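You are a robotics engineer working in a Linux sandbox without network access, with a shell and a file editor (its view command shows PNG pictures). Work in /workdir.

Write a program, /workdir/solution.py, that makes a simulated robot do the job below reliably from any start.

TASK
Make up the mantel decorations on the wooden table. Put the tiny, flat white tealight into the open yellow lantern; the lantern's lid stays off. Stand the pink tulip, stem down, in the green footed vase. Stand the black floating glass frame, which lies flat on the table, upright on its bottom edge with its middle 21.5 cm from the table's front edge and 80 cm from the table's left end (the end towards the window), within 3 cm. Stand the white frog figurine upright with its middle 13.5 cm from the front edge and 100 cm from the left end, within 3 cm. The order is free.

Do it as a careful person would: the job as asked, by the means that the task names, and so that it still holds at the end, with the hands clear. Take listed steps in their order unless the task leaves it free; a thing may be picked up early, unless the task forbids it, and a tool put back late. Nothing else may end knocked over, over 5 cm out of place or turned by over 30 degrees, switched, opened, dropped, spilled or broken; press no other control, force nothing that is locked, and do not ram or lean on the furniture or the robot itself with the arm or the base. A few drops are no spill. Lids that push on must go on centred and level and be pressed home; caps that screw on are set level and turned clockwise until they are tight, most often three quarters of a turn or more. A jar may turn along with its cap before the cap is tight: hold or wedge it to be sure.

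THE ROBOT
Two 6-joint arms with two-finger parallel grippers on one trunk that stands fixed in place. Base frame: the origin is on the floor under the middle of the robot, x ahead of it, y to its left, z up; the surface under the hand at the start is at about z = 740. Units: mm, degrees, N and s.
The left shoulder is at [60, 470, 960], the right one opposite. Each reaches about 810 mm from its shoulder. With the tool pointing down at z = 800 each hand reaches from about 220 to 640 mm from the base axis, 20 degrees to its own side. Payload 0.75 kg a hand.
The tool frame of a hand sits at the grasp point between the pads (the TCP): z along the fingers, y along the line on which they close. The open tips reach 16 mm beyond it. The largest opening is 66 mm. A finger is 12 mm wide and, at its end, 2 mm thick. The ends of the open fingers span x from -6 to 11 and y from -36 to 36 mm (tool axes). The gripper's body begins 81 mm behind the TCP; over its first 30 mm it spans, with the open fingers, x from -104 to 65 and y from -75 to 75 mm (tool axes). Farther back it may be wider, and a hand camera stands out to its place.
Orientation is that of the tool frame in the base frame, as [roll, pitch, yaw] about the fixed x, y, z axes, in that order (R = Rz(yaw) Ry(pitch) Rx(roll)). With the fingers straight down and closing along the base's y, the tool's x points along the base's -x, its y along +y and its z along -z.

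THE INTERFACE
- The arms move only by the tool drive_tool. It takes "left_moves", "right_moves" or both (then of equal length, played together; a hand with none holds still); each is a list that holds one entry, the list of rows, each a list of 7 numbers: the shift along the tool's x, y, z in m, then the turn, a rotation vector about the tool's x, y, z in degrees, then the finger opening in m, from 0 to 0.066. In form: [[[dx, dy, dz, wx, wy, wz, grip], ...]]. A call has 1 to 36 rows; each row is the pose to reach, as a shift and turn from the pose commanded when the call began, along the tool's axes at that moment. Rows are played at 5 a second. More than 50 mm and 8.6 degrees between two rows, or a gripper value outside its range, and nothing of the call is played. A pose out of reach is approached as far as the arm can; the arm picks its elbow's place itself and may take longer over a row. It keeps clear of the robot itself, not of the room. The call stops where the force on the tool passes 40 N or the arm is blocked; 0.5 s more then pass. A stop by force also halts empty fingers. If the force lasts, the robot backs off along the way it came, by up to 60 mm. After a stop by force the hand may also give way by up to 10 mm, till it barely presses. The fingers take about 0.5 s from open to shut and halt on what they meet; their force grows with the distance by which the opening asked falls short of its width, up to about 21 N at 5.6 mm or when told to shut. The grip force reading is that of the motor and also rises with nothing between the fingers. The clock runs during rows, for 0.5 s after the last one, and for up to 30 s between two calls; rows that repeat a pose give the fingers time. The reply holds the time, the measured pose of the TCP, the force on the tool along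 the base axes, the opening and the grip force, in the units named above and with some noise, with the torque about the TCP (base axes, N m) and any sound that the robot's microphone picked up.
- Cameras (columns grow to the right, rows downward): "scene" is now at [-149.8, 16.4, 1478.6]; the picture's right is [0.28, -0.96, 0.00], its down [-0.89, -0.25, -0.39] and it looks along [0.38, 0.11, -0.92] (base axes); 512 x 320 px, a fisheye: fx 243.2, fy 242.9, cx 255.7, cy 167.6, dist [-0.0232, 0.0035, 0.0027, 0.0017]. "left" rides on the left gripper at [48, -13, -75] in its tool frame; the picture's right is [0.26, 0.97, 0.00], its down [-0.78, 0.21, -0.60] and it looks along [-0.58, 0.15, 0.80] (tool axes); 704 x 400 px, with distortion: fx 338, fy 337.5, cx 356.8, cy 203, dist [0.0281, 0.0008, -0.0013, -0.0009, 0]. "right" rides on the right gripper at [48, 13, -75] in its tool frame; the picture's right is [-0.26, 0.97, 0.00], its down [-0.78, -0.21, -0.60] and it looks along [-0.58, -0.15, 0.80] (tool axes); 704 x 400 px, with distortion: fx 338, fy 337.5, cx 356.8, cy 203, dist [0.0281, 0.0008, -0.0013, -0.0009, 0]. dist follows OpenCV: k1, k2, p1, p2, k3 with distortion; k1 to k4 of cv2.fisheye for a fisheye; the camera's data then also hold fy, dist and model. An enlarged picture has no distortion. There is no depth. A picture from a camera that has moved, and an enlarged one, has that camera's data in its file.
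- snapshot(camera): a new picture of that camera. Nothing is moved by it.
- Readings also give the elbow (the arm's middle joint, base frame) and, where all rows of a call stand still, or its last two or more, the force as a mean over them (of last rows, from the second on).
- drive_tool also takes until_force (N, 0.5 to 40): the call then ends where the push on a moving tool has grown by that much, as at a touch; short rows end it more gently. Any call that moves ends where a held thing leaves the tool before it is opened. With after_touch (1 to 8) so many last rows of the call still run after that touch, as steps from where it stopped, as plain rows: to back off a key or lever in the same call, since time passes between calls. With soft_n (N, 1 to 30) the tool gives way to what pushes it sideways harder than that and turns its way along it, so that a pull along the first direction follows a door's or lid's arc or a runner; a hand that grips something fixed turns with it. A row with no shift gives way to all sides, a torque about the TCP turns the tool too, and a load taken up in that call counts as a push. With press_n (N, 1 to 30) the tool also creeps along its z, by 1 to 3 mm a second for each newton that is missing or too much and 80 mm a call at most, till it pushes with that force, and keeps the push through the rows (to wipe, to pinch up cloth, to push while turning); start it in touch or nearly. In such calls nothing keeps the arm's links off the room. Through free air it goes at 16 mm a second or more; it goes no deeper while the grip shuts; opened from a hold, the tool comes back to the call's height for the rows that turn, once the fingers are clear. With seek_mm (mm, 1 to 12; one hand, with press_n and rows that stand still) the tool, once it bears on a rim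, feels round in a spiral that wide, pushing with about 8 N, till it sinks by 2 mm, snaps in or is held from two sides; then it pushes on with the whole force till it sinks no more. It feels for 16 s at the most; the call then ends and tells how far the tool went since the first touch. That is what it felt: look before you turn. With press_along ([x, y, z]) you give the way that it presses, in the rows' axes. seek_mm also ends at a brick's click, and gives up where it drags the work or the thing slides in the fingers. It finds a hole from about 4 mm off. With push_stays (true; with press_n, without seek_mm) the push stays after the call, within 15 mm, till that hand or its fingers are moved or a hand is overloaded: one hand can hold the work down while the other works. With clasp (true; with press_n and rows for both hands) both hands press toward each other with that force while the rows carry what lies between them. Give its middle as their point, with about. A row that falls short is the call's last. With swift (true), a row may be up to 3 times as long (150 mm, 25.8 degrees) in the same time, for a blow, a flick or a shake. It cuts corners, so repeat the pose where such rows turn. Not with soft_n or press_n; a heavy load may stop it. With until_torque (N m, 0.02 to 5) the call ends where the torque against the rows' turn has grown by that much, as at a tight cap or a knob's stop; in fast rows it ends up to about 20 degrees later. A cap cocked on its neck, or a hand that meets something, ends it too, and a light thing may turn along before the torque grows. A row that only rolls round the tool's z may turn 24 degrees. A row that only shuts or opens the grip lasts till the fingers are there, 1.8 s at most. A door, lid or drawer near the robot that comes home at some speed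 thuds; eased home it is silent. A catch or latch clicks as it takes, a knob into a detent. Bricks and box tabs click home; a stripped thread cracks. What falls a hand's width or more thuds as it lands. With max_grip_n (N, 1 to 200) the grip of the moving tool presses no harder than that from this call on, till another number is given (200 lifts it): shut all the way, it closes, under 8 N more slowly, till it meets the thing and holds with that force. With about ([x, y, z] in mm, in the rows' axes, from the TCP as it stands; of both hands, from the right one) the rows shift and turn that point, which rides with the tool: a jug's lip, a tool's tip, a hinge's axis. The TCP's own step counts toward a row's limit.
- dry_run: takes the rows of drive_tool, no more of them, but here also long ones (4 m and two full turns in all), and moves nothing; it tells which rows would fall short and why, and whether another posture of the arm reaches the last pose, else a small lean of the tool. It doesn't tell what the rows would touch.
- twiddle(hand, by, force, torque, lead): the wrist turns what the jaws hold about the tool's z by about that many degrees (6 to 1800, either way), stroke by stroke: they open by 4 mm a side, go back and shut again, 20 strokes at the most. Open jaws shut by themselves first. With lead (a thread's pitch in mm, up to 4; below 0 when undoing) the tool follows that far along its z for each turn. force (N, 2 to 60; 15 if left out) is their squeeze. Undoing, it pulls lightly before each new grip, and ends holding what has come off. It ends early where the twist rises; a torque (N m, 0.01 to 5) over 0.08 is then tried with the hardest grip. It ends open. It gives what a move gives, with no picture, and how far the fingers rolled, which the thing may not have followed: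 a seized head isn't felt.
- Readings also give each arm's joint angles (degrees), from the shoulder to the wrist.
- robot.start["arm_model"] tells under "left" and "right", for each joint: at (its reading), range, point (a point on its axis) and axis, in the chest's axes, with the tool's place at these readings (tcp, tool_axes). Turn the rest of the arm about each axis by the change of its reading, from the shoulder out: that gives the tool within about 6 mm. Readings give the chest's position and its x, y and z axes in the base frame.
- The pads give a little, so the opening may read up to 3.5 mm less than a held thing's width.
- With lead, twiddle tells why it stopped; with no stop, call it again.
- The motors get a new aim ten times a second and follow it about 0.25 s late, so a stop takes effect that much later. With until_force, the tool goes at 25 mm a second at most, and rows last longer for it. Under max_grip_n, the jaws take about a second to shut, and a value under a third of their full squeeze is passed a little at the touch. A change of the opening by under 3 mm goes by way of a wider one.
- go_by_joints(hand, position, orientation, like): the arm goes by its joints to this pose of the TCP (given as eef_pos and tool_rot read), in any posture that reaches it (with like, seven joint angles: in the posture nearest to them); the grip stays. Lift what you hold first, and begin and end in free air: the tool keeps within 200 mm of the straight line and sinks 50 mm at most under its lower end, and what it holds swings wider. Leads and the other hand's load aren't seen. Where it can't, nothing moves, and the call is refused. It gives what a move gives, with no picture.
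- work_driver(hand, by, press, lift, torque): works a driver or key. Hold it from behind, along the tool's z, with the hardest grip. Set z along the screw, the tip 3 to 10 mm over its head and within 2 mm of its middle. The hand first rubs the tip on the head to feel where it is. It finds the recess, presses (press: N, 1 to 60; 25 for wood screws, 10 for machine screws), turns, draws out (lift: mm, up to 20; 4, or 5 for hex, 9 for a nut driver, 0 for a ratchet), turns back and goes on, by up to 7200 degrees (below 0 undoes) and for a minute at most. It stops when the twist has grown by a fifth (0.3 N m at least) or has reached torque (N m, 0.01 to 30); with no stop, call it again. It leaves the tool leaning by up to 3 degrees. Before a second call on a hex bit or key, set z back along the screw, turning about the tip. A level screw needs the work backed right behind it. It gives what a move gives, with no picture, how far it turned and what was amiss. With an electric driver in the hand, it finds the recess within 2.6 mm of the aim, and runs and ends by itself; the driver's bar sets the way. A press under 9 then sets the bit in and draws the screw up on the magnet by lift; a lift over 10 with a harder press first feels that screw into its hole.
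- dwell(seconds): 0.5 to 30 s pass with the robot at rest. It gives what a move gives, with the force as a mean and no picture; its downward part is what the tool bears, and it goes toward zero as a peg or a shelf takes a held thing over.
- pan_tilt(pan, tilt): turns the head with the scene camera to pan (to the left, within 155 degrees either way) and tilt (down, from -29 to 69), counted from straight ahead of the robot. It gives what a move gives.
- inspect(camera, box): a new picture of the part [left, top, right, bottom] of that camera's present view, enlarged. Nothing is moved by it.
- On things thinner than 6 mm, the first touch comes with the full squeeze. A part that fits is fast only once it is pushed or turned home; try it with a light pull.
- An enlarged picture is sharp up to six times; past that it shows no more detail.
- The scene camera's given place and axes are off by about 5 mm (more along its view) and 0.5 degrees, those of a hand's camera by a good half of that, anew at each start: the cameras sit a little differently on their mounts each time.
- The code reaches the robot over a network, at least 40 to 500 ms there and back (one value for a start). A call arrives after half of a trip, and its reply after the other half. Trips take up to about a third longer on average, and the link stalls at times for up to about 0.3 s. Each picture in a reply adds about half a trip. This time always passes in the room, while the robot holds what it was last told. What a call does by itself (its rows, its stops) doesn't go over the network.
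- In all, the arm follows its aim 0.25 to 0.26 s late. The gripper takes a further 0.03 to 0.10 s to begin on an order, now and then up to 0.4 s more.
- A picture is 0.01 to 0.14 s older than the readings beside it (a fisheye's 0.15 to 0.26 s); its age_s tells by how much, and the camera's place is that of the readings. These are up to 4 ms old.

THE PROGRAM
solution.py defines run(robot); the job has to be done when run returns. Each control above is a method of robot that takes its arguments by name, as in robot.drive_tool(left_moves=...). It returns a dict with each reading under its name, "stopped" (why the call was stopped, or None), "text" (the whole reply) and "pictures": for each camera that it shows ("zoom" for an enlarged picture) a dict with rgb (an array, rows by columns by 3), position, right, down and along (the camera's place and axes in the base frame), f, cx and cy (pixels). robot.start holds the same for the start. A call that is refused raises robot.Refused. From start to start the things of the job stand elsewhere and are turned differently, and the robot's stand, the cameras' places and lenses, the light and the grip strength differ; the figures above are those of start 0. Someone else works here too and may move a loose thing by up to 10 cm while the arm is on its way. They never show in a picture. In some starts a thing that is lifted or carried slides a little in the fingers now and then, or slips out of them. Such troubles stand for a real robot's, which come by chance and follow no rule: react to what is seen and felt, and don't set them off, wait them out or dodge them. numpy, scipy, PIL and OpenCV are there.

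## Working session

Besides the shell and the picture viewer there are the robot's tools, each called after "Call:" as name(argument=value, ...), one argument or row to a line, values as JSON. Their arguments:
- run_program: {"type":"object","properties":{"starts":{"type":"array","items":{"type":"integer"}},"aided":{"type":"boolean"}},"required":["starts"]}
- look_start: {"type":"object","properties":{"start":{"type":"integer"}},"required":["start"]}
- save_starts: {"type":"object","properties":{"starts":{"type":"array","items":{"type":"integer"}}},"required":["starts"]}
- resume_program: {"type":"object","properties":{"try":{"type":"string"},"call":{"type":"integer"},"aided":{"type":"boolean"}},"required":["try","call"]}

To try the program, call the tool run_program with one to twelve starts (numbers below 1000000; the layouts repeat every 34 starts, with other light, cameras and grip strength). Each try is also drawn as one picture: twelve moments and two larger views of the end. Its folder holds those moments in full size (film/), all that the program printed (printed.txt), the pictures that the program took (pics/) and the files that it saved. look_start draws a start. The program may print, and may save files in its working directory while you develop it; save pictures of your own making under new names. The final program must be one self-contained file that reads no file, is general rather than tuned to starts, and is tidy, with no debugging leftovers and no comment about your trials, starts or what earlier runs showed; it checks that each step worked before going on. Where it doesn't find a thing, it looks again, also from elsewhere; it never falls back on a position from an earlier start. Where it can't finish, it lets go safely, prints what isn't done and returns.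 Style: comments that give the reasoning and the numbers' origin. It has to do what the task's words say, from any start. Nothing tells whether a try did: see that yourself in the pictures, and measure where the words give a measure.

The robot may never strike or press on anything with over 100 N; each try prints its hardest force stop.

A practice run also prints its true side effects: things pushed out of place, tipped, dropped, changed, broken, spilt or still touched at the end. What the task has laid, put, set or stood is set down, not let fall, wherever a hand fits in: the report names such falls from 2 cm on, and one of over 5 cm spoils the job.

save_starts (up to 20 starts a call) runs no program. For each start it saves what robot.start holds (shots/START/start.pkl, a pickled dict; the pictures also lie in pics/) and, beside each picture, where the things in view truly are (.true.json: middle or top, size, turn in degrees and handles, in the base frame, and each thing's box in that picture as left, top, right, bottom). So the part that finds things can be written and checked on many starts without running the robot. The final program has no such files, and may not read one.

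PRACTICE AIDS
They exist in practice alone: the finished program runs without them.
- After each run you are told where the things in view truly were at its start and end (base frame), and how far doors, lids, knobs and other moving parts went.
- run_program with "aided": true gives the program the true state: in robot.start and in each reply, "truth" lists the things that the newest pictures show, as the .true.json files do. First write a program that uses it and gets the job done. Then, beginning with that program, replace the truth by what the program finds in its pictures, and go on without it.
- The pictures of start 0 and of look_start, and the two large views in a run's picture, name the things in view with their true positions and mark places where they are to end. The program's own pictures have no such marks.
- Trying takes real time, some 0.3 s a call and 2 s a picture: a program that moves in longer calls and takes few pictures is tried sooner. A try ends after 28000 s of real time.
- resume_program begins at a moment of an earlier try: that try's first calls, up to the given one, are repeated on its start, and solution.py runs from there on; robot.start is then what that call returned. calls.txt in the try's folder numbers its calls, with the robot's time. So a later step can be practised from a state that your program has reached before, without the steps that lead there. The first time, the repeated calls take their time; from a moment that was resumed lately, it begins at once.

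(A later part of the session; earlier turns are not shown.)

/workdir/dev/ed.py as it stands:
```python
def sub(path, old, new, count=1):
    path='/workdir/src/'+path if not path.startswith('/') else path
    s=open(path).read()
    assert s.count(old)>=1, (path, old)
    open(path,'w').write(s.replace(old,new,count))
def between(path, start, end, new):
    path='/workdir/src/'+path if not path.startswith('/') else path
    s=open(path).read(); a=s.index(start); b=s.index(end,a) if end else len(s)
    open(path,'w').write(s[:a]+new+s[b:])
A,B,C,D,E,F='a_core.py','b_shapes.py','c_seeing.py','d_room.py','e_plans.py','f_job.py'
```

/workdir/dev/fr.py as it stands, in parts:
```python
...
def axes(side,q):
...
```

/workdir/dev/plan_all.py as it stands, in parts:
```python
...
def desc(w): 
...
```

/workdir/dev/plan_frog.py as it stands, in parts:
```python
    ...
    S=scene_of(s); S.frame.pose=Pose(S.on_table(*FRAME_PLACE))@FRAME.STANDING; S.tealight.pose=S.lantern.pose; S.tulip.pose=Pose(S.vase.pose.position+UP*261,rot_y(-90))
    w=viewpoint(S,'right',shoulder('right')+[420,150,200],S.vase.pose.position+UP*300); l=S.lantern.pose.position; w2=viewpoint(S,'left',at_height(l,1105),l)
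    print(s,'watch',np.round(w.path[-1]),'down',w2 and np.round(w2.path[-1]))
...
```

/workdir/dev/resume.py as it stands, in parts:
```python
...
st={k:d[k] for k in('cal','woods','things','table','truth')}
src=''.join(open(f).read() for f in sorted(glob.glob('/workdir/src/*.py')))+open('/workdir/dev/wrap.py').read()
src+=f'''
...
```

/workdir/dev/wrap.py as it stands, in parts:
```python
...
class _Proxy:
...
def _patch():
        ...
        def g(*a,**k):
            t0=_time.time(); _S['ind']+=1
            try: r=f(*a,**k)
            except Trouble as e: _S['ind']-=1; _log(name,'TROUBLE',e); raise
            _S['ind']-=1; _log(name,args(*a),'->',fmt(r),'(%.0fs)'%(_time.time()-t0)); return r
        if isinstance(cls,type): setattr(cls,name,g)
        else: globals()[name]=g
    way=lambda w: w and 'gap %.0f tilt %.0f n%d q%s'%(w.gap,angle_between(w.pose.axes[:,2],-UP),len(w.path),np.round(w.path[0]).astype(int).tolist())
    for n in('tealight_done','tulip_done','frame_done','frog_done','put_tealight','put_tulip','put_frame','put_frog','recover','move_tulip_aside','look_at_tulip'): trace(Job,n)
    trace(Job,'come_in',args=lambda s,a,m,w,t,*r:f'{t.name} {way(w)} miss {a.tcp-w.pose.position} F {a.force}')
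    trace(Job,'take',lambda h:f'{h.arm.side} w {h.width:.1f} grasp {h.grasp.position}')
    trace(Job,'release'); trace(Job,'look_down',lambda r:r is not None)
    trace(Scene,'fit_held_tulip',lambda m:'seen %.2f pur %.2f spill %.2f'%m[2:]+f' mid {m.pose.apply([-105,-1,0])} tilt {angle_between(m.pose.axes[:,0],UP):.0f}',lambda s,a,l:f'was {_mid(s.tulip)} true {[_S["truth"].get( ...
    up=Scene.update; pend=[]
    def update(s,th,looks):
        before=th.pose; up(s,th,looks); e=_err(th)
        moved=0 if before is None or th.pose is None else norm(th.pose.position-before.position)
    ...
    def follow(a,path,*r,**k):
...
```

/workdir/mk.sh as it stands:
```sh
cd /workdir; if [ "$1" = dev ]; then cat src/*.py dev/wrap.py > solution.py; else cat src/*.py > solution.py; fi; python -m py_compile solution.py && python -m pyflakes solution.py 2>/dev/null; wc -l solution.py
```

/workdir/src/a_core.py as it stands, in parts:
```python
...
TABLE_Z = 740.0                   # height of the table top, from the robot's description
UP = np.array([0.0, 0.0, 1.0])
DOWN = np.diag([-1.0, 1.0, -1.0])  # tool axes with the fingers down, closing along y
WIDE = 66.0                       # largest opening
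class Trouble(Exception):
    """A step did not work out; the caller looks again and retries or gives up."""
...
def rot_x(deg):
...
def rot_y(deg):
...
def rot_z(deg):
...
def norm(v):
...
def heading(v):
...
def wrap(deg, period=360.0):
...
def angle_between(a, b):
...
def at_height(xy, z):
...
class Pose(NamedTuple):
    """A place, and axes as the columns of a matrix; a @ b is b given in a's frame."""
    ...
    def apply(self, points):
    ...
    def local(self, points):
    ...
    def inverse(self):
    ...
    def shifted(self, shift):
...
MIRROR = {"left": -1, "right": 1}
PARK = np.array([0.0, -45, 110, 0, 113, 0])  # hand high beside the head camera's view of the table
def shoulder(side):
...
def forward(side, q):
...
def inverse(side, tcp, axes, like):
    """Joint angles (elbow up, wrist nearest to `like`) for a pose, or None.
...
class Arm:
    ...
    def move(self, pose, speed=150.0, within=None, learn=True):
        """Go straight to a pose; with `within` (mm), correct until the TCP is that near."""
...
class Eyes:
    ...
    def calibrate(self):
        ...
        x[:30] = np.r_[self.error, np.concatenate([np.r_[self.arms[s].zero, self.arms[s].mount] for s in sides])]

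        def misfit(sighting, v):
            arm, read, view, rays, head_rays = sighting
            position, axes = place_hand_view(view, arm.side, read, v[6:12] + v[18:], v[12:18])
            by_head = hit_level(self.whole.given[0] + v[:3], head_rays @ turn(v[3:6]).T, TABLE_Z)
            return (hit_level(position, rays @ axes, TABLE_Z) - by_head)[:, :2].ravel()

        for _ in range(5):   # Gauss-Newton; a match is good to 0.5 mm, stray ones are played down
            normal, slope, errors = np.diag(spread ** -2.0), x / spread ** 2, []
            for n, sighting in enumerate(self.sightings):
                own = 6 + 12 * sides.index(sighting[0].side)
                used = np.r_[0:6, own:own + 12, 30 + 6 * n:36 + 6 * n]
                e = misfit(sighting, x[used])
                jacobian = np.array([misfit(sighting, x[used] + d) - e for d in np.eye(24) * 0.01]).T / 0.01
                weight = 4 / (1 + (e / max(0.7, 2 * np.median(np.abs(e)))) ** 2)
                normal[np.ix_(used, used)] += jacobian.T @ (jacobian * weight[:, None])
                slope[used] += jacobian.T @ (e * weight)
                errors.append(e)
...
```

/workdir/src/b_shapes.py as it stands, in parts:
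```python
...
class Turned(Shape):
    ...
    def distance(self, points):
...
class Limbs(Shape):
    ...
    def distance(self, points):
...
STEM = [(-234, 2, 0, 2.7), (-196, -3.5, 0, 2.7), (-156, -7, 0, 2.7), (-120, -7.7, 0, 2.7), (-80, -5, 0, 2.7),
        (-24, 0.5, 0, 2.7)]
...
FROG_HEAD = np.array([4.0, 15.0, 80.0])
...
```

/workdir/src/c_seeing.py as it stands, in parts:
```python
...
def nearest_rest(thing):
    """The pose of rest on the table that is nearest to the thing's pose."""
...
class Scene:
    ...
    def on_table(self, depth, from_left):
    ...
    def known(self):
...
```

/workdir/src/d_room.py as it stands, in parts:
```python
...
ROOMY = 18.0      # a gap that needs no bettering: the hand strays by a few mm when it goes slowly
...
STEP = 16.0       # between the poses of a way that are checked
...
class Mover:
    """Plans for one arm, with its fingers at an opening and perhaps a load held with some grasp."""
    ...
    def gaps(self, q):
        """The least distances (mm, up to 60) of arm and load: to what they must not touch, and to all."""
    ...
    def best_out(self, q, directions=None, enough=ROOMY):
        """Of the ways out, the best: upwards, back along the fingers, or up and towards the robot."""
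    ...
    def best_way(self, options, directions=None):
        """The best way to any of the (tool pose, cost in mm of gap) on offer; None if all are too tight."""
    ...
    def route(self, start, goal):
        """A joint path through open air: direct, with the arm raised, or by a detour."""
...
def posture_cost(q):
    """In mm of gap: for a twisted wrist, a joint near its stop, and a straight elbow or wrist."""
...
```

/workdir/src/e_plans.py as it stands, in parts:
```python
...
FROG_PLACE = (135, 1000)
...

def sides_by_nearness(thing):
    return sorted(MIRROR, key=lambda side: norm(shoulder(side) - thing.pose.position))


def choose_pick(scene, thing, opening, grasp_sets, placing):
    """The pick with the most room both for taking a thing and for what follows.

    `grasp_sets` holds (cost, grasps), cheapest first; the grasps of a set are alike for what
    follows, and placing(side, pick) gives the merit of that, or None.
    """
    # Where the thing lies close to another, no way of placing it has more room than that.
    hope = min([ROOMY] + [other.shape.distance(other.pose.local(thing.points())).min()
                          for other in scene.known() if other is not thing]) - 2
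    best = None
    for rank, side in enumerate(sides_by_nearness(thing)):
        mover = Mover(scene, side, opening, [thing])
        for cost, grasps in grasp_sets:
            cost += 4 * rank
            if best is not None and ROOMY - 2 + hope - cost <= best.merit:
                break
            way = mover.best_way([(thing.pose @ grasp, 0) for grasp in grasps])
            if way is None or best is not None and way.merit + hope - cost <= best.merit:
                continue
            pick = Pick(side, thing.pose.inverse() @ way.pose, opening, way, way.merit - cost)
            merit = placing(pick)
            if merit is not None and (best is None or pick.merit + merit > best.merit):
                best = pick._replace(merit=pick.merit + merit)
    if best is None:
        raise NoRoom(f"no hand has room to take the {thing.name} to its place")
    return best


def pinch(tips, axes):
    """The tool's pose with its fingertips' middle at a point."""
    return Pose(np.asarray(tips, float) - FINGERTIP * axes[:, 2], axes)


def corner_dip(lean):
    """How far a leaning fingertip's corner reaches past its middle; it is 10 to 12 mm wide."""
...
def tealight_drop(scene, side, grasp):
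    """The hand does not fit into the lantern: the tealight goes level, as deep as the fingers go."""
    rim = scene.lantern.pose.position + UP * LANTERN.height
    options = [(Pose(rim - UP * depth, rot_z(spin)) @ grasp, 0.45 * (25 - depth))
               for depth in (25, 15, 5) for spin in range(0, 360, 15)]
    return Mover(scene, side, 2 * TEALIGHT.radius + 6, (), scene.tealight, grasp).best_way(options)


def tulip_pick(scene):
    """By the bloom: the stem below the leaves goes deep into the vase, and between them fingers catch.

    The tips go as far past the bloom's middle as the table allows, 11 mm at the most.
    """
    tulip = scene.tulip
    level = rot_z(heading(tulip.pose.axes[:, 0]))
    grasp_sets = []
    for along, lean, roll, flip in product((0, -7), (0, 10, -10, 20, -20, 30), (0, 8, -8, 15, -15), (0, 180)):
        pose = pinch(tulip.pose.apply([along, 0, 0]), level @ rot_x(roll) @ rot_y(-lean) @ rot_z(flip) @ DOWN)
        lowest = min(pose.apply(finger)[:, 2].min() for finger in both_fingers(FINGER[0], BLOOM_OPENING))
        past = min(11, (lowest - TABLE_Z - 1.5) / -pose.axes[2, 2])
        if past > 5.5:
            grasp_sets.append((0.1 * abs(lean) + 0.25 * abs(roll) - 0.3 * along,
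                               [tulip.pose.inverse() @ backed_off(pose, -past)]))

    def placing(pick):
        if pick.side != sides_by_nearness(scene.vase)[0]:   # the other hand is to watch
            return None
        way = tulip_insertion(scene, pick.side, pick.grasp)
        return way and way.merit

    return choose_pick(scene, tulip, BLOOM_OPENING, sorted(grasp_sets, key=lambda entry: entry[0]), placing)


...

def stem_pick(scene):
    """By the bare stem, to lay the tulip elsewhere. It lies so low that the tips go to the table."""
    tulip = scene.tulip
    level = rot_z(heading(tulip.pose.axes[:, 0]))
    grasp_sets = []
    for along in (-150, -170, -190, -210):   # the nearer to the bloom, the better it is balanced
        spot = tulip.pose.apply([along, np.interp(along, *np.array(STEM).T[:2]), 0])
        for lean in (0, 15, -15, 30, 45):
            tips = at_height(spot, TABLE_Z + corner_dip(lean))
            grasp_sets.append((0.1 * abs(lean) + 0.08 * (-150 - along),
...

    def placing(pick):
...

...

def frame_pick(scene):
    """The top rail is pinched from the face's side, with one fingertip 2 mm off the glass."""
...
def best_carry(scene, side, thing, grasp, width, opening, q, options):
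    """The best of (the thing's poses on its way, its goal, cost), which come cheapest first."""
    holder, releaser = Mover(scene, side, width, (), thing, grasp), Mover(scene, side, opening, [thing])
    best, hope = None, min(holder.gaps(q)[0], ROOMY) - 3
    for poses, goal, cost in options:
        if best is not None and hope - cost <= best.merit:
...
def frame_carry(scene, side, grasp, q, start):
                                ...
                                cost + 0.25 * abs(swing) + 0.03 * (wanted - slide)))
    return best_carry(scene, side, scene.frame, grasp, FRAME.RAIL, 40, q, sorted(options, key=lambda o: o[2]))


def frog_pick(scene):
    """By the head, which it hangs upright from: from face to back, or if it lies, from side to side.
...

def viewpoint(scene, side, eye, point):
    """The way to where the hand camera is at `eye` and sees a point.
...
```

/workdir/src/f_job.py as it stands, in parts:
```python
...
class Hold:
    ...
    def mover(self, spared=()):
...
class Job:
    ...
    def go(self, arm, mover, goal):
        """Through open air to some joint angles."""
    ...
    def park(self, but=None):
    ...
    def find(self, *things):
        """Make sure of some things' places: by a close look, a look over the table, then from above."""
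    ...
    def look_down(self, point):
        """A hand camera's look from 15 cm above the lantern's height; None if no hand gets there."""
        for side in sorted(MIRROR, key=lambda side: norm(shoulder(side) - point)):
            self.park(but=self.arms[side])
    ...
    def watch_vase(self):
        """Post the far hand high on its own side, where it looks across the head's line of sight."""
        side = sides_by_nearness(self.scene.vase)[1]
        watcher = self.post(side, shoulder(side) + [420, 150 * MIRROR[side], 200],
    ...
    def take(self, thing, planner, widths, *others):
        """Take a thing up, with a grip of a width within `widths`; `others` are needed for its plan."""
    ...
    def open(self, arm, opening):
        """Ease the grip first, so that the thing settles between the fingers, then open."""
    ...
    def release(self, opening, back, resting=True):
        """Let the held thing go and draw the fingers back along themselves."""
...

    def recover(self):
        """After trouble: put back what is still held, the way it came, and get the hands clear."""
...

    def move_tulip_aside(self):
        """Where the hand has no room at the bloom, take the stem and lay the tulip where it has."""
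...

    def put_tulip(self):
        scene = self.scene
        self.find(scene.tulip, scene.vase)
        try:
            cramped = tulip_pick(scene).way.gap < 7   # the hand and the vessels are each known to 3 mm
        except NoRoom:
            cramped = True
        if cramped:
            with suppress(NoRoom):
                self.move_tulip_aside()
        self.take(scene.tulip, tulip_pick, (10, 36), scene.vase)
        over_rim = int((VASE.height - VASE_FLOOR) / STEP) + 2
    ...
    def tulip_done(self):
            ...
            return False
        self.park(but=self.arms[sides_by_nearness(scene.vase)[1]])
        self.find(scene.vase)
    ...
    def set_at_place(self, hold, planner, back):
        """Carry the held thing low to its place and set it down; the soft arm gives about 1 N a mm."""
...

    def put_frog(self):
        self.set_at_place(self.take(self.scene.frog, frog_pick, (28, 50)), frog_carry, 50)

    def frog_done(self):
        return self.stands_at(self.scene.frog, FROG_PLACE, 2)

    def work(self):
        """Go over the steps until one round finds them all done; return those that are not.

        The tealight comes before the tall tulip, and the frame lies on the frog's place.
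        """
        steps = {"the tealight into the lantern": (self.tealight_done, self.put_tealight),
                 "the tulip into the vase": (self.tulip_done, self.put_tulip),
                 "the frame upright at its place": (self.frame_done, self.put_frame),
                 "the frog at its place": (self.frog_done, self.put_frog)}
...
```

```bash
cd /workdir && cat > /tmp/e1.py <<'EOF'
exec(open('/workdir/dev/ed.py').read())
between(E,'def stem_pick(scene):','def frame_pick(scene):','''def laying(scene, thing, side, grasp, opening, spots):
    """The way down to the best of some (pose on the table, cost) for a held thing."""
    return Mover(scene, side, opening, (), thing, grasp).best_way([(pose @ grasp, cost) for pose, cost in spots])


def pick_to_lay(scene, thing, opening, grasp_sets, spots):
    def placing(pick):
        way = laying(scene, thing, pick.side, pick.grasp, opening, spots)
        return way and way.merit

    return choose_pick(scene, thing, opening, grasp_sets, placing)


def berths(scene, thing, start, side, grasps):
    """Spots where a thing, lying as at `start`, leaves room to spare for one of some grasps."""
    taker = Mover(scene, side, WIDE, [thing])
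    lying = start.shifted(-at_height(start.position, TABLE_Z))
    spots = []
    for depth, from_left, yaw in product(range(40, 281, 40), range(100, 1400, 50), range(0, 360, 30)):
        pose = Pose(scene.on_table(depth, from_left), rot_z(yaw)) @ lying
        points = pose.apply(thing.shape.points[::8])
        depths = scene.table.local(points)[:, 0]
        if depths.min() < 20 or depths.max() > 280 or any(
                other.shape.distance(other.pose.local(points)).min() < ROOMY
                for other in scene.known() if other is not thing):
            continue
        postures = [inverse(side, *pose @ grasp, PARK) for grasp in grasps]
        room = max((min(taker.gaps(q)[0], 30) - posture_cost(q) for q in postures if q is not None), default=0)
        if room > 10:
            spots.append((pose, (30 - room) / 2 + 0.02 * norm(pose.position - start.position)))
    return sorted(spots, key=lambda spot: spot[1])[:80]


def tulip_berths(scene, start):
    level = Pose(start.position + 4 * UP, rot_z(heading(start.axes[:, 0])))
    grasps = [start.inverse() @ level @ Pose(np.zeros(3), rot_z(flip) @ DOWN) for flip in (0, 180)]
    return berths(scene, scene.tulip, start, sides_by_nearness(scene.vase.pose.position)[0], grasps)


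def stem_pick(scene):
    """By the bare stem, to lay the tulip elsewhere. It lies so low that the tips go to the table."""
    tulip = scene.tulip
    level = rot_z(heading(tulip.pose.axes[:, 0]))
    grasp_sets = []
    for along in (-150, -170, -190, -210):   # the nearer to the bloom, the better it is balanced
        spot = tulip.pose.apply([along, np.interp(along, *np.array(STEM).T[:2]), 0])
        for lean in (0, 15, -15, 30, 45):
            tips = at_height(spot, TABLE_Z + corner_dip(lean))
            grasp_sets.append((0.1 * abs(lean) + 0.08 * (-150 - along),
                               [tulip.pose.inverse() @ pinch(tips, level @ rot_y(-lean) @ rot_z(flip) @ DOWN)
                                for flip in (0, 180)]))
    return pick_to_lay(scene, tulip, 26, grasp_sets, tulip_berths(scene, tulip.pose))


''')
between(E,'def frog_pick(scene):','def viewpoint(','''def frog_spots(scene):
    """Upright at its place, best facing the front."""
    return [(Pose(scene.on_table(*FROG_PLACE), scene.table.axes @ rot_z(yaw)), 0.04 * abs(yaw))
            for yaw in range(-180, 180, 15)]


def frog_pick(scene):
    """By the head, from its face to its back, which is over its centre of mass."""
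    grasp_sets = [(0.15 * abs(lean) + 0.2 * abs(twist),
                   [Pose(FROG_HEAD, rot_z(twist) @ rot_x(lean) @ rot_z(flip) @ DOWN)])
                  for lean in (0, 15, -15, 30, -30) for twist in (0, 20, -20) for flip in (90, -90)]

    def placing(pick):
        carry = frog_carry(scene, pick.side, pick.grasp, pick.way.path[0], scene.frog.pose)
        return carry and carry.merit

    return choose_pick(scene, scene.frog, WIDE, grasp_sets, placing)


def frog_carry(scene, side, grasp, q, start):
    """Low over the table where the way is free, so that a slip would do no harm."""
    options = []
    for (goal, cost), height in product(frog_spots(scene)[::2], (15, 60, 130, 260)):
        over = [Pose(at_height(pose.position, TABLE_Z + height), pose.axes) for pose in (start, goal)]
        options.append((over + [goal.shifted(UP * 15)], goal, cost + 0.08 * (height - 15)))
    return best_carry(scene, side, scene.frog, grasp, 40, WIDE, q, options)


def lying_frog_grasps(pose, lean, twist=0):
    """By the sides of the head. The hand leans towards the crown, by what it will point down once that is up."""
    crownwards = Pose(pose.apply(FROG_HEAD), rot_z(heading(pose.axes[:, 2]) + twist))
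    return [pose.inverse() @ crownwards @ Pose(np.zeros(3), rot_y(lean) @ rot_z(flip) @ DOWN) for flip in (0, 180)]


def frog_berths(scene, start):
    side = sides_by_nearness(scene.on_table(*FROG_PLACE))[0]
    return berths(scene, scene.frog, start, side, lying_frog_grasps(start, 45))


def lying_frog_pick(scene, leans, spots):
    """The leans come best first."""
    grasp_sets = [(rank + 0.25 * abs(twist), [grasp]) for rank, lean in enumerate(leans) for twist in (0, 15, -15)
                  for grasp in lying_frog_grasps(scene.frog.pose, lean, twist)]
    return pick_to_lay(scene, scene.frog, WIDE, grasp_sets, spots)


def frog_raising_pick(scene):
    return lying_frog_pick(scene, (45, 30, 60, 15, 0), frog_spots(scene))


def frog_shifting_pick(scene):
    """Past 30 degrees towards its feet, the fingers would meet the belly."""
    return lying_frog_pick(scene, (0, -15, -30), frog_berths(scene, scene.frog.pose))


''')
sub(E,'''def sides_by_nearness(thing):
    return sorted(MIRROR, key=lambda side: norm(shoulder(side) - thing.pose.position))''','''def sides_by_nearness(point):
    return sorted(MIRROR, key=lambda side: norm(shoulder(side) - point))''')
sub(E,'enumerate(sides_by_nearness(thing))','enumerate(sides_by_nearness(thing.pose.position))')
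sub(E,'''    `grasp_sets` holds (cost, grasps), cheapest first; the grasps of a set are alike for what
    follows, and placing(side, pick) gives the merit of that, or None.''','''    `grasp_sets` holds (cost, grasps); the grasps of a set are alike for what follows, and
    placing(pick) gives the merit of that, or None.''')
sub(E,'for cost, grasps in grasp_sets:','for cost, grasps in sorted(grasp_sets, key=lambda entry: entry[0]):')
sub(E,'sorted(grasp_sets, key=lambda entry: entry[0]), placing)','grasp_sets, placing)',9)
sub(E,'sides_by_nearness(scene.vase)[0]:','sides_by_nearness(scene.vase.pose.position)[0]:')
sub(E,'''its goal, cost), which come cheapest first."""''','''its goal, cost)."""''')
sub(E,'for poses, goal, cost in options:','for poses, goal, cost in sorted(options, key=lambda option: option[2]):')
sub(E,'sorted(options, key=lambda o: o[2]))','options)')
sub(F,'sides_by_nearness(self.scene.vase)[1]','sides_by_nearness(self.scene.vase.pose.position)[1]')
sub(F,'sides_by_nearness(scene.vase)[1]','sides_by_nearness(scene.vase.pose.position)[1]')
sub(F,'sorted(MIRROR, key=lambda side: norm(shoulder(side) - point))','sides_by_nearness(point)')
between(F,'    def move_tulip_aside','        self.take(scene.tulip, tulip_pick','''    def put_tulip(self):
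        """Where the hand has no room at the bloom, the tulip is first laid aside by its stem."""
        scene = self.scene
        self.find(scene.tulip, scene.vase)
        if cramped(scene, tulip_pick):
            with suppress(NoRoom):
                hold = self.take(scene.tulip, stem_pick, (0, 8), scene.vase)
                self.lay(tulip_berths(scene, hold.source), 0)
''')
sub(F,'''    def recover(self):''','''    def lay(self, spots, press):
        """Take the held thing through open air to the best of some spots and set it down there."""
        hold, arm = self.hold, self.hold.arm
        way = laying(self.scene, hold.thing, arm.side, hold.grasp, hold.opening, spots)
        if way is None:
            raise Trouble(f"there is no room to set the {hold.thing.name} down")
        self.go(arm, hold.mover(), way.path[-1])
        hold.follow()
        arm.follow(way.path[:0:-1], 70)
        arm.move(Pose(*forward(arm.side, way.path[1])), 40, within=1.5)
        arm.move(way.pose.shifted(-press * UP), 25, learn=False)
        self.release(hold.opening, 2 * STEP)
        self.park()

    def recover(self):''')
between(F,'    def put_frog(self):','    def frog_done','''    def put_frog(self):
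        """A frog that has tipped over is stood up on the way, or first laid where there is room for that."""
        scene, frog = self.scene, self.scene.frog
        if upright(frog):
            self.set_at_place(self.take(frog, frog_pick, (28, 50)), frog_carry, 50)
            return
        if cramped(scene, frog_raising_pick):
            with suppress(NoRoom):
                hold = self.take(frog, frog_shifting_pick, (28, 50))
                self.lay(frog_berths(scene, hold.source), 0)
        self.take(frog, frog_raising_pick, (28, 50))
        self.lay(frog_spots(scene), 3)

''')
sub(E,'''def pinch(tips, axes):''','''def cramped(scene, planner):
    """Whether a pick would leave less than 7 mm: the hand and the things are each known to 3 mm."""
    try:
        return planner(scene).way.gap < 7
    except NoRoom:
        return True


def pinch(tips, axes):''')
# a thing that was moved may also lie otherwise now
sub(F,'''        for _ in range(5):
            self.find(thing, *others)
            pick = planner(scene)''','''        stance = thing.pose and nearest_rest(thing).axes[2]
        for _ in range(5):
            self.find(thing, *others)
            if stance is not None and thing is not scene.tulip and angle_between(stance, thing.pose.axes[2]) > 45:
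                raise Trouble(f"the {thing.name} has tipped over")
            pick = planner(scene)''')
sub(F,'if upright(frog):','if frog.pose.axes[2, 2] > 0.9:')
s=open('/workdir/dev/wrap.py').read().replace("'move_tulip_aside'","'lay'"); open('/workdir/dev/wrap.py','w').write(s)
s=open('/workdir/dev/plan_frog.py').read()
a=s.index("    w=viewpoint"); b=s.index("    p0=")
s=s[:a]+s[b:]; a=s.index("    try:")
s=s[:a]+'''    try:
        if cramped(S,frog_raising_pick):
            p=frog_shifting_pick(S); w=laying(S,S.frog,p.side,p.grasp,WIDE,frog_berths(S,S.frog.pose)); m=Mover(S,p.side,42,(),S.frog,p.grasp)
            r=m.route(m.best_out(p.way.path[0]).path[-1],w.path[-1]); S.frog.pose=w.pose@p.grasp.inverse()
            print('\\n     SHIFT',p.side,desc(p.way),'\\n        ->',S.table.local(S.frog.pose.apply(FROG_HEAD)).round(),round(heading(S.frog.pose.axes[:,2])),desc(w),len(r),'zmax %.0f'%max(forward(p.side,q)[0][2] for q in r))
        p=frog_raising_pick(S); w=laying(S,S.frog,p.side,p.grasp,WIDE,frog_spots(S)); m=Mover(S,p.side,42,(),S.frog,p.grasp)
        r=m.route(m.best_out(p.way.path[0]).path[-1],w.path[-1])
        print('     %.0fs'%(time.time()-t),p.side,desc(p.way),'\\n        ->',round(heading((w.pose@p.grasp.inverse()).axes[:,0])),desc(w),len(r),'zmax %.0f'%max(forward(p.side,q)[0][2] for q in r))
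    except Trouble as e: print('%.0fs'%(time.time()-t),'TROUBLE',e)
'''
open('/workdir/dev/plan_frog.py','w').write(s)
EOF
python /tmp/e1.py; sh mk.sh dev; (OMP_NUM_THREADS=1 python dev/plan_frog.py 1 0 1 2 3 4 5 6 7 8 26 > /tmp/p1.txt 2>&1 & OMP_NUM_THREADS=1 python dev/plan_frog.py 2 9 10 11 12 13 14 15 16 17 18 > /tmp/p2.txt 2>&1; wait); cat /tmp/p1.txt /tmp/p2.txt
```

```text
2117 solution.py
   frog [  128. -1112.    25.] -21 front 255.0      1s right gap 18 m 17 tilt 45 hd 159 xh 159 z 765 n7 q [7, 45, 92, 20, 84, 19] 
        -> 30 gap 18 m 15 tilt 45 hd 25 xh -155 z 820 n5 q [42, 16, 139, 33, -22, -19] 61 zmax 911
   frog [  210. -1175.    25.] -12 front 205.0      1s right gap 18 m 16 tilt 15 hd 168 xh -12 z 765 n12 q [12, 33, 105, 7, 56, -161] 
        -> 75 gap 18 m 13 tilt 75 hd 70 xh 70 z 820 n5 q [26, 35, 145, 136, 75, 0] 87 zmax 941
   frog [  135. -1218.    25.] -6 front 305.0      1s right gap 18 m 17 tilt 30 hd 174 xh 174 z 765 n13 q [5, 44, 86, 6, 79, 8] 
        -> 0 gap 18 m 15 tilt 60 hd -5 xh 175 z 820 n4 q [55, 33, 116, 81, -49, -35] 97 zmax 1087
   frog [  312. -1050.    25.] 29 front 205.0 
     SHIFT right gap 5 m -2 tilt 30 hd 14 xh 14 z 765 n9 q [22, 33, 111, -33, 8, -140] 
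        -> [  188. -1037.    25.] 119 gap 18 m 16 tilt 30 hd 104 xh 104 z 765 n5 q [14, 30, 117, 46, 44, 52] 113 zmax 1141
     8s right gap 18 m 17 tilt 45 hd -61 xh -61 z 765 n13 q [49, 39, 106, -48, 64, -36] 
        -> 0 gap 18 m 15 tilt 45 hd -5 xh 175 z 820 n5 q [60, 18, 135, 95, -40, -40] 102 zmax 1114
   frog [  248. -1151.    25.] 28 front 305.0      0s right gap 18 m 14 tilt 0 hd 18 xh 28 z 765 n13 q [14, 45, 78, 0, 57, 165] 
        -> 0 gap 18 m 16 tilt 90 hd -5 xh 146 z 820 n6 q [59, 50, 113, -115, 83, -15] 97 zmax 957
   frog [  261. -1102.    25.] 7 front 205.0      1s right gap 15 m 11 tilt 0 hd -166 xh 7 z 765 n13 q [22, 35, 98, 0, 47, -165] 
        -> 75 gap 18 m 13 tilt 90 hd 70 xh 60 z 820 n7 q [24, 48, 141, 134, 96, -6] 88 zmax 957
   frog [  243. -1131.    25.] 25 front 305.0      0s right gap 18 m 14 tilt 0 hd -151 xh 25 z 765 n12 q [10, 44, 81, 0, 55, 165] 
        -> 0 gap 18 m 16 tilt 90 hd -5 xh -18 z 820 n6 q [54, 48, 122, -121, 85, -8] 94 zmax 941
   frog [  307. -1163.    25.] -2 front 305.0 
     SHIFT right gap 14 m 10 tilt 30 hd -2 xh -2 z 765 n18 q [8, 41, 93, -18, 17, -154] 
        -> [  119. -1212.    25.] 178 gap 18 m 16 tilt 30 hd 178 xh 178 z 765 n5 q [0, 42, 91, 1, 77, 2] 88 zmax 1035
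     5s right gap 18 m 17 tilt 45 hd -2 xh 178 z 765 n6 q [4, 26, 147, 7, -38, -1] 
        -> 0 gap 18 m 16 tilt 45 hd -5 xh -5 z 820 n5 q [45, 24, 121, -87, 33, -53] 54 zmax 955
   frog [  212. -1111.    25.] 20 front 305.0      1s right gap 15 m 15 tilt 0 hd 178 xh -160 z 765 n11 q [13, 39, 89, 0, 51, -7] 
        -> 0 gap 18 m 16 tilt 90 hd -5 xh -153 z 820 n6 q [54, 48, 122, 59, -85, -8] 104 zmax 1127
   frog [  126. -1058.    25.] 15 front 305.0      1s right gap 18 m 17 tilt 45 hd -165 xh -165 z 765 n7 q [11, 54, 73, -3, 98, -3] 
        -> 15 gap 18 m 16 tilt 45 hd 10 xh -170 z 820 n5 q [25, 16, 139, 29, -22, -17] 71 zmax 948
   frog [  162. -1127.    25.] 19 front 305.0      1s right gap 18 m 18 tilt 15 hd -161 xh -161 z 765 n12 q [19, 42, 85, 0, 67, 0] 
        -> 0 gap 18 m 16 tilt 75 hd -5 xh 175 z 820 n4 q [58, 41, 116, 70, -66, -22] 105 zmax 1127
   frog [  247. -1063.    25.] 14 front 205.0      1s right gap 18 m 16 tilt 0 hd 33 xh 14 z 765 n12 q [33, 39, 90, 0, 51, -161] 
        -> 75 gap 18 m 13 tilt 90 hd 70 xh 9 z 820 n7 q [35, 47, 136, 145, 93, -2] 86 zmax 942
   frog [  170. -1174.    25.] -14 front 255.0      1s right gap 18 m 16 tilt 30 hd 166 xh -14 z 765 n8 q [15, 44, 87, 14, 77, -158] 
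        -> 0 gap 18 m 16 tilt 60 hd -5 xh -5 z 820 n6 q [65, 35, 112, -88, 55, -39] 53 zmax 900
   frog [  246. -1221.    25.] -21 front 255.0      1s right gap 18 m 16 tilt 0 hd 16 xh -21 z 765 n12 q [13, 37, 95, 0, 48, -146] 
        -> 75 gap 18 m 13 tilt 90 hd 70 xh -45 z 820 n6 q [29, 47, 128, 139, 87, 3] 81 zmax 941
   frog [   97. -1289.    25.] 11 front 255.0      1s right gap 18 m 18 tilt 30 hd -169 xh -169 z 765 n6 q [-7, 33, 110, -10, 66, -12] 
        -> 0 gap 18 m 16 tilt 60 hd -5 xh 175 z 820 n4 q [57, 27, 132, 75, -52, -24] 90 zmax 1044
   frog [  218. -1180.    25.] -9 front 255.0      1s right gap 18 m 14 tilt 0 hd 178 xh -9 z 765 n6 q [5, 32, 105, 0, 43, -165] 
        -> -45 gap 18 m 14 tilt 90 hd -50 xh 48 z 820 n13 q [61, 56, 93, -72, 100, -29] 60 zmax 1012
   frog [  217. -1210.    25.] 17 front 305.0      1s right gap 18 m 14 tilt 0 hd 1 xh 17 z 765 n6 q [1, 38, 92, 0, 50, 165] 
        -> 0 gap 18 m 16 tilt 90 hd -5 xh -155 z 820 n6 q [54, 48, 122, -121, 85, -8] 93 zmax 900
   frog [ 203. -990.   25.] -2 front 255.0      1s right gap 18 m 17 tilt 30 hd 178 xh 178 z 765 n13 q [25, 56, 62, 13, 90, 23] 
        -> 0 gap 18 m 16 tilt 60 hd -5 xh 175 z 820 n4 q [57, 27, 132, 75, -52, -24] 135 zmax 1166
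   frog [  200. -1266.    25.] -24 front 255.0      1s right gap 18 m 18 tilt 15 hd 156 xh 156 z 765 n6 q [-9, 37, 96, 4, 61, 13] 
        -> 60 gap 18 m 14 tilt 75 hd 55 xh -125 z 820 n4 q [19, 35, 145, -36, -75, 0] 130 zmax 1141
   frog [  186. -1125.    25.] 11 front 205.0      1s right gap 18 m 18 tilt 0 hd 20 xh -169 z 765 n10 q [24, 25, 118, 0, 37, 13] 
        -> 90 gap 18 m 12 tilt 90 hd 85 xh 177 z 820 n4 q [17, 47, 133, -68, -90, 0] 95 zmax 1329
```

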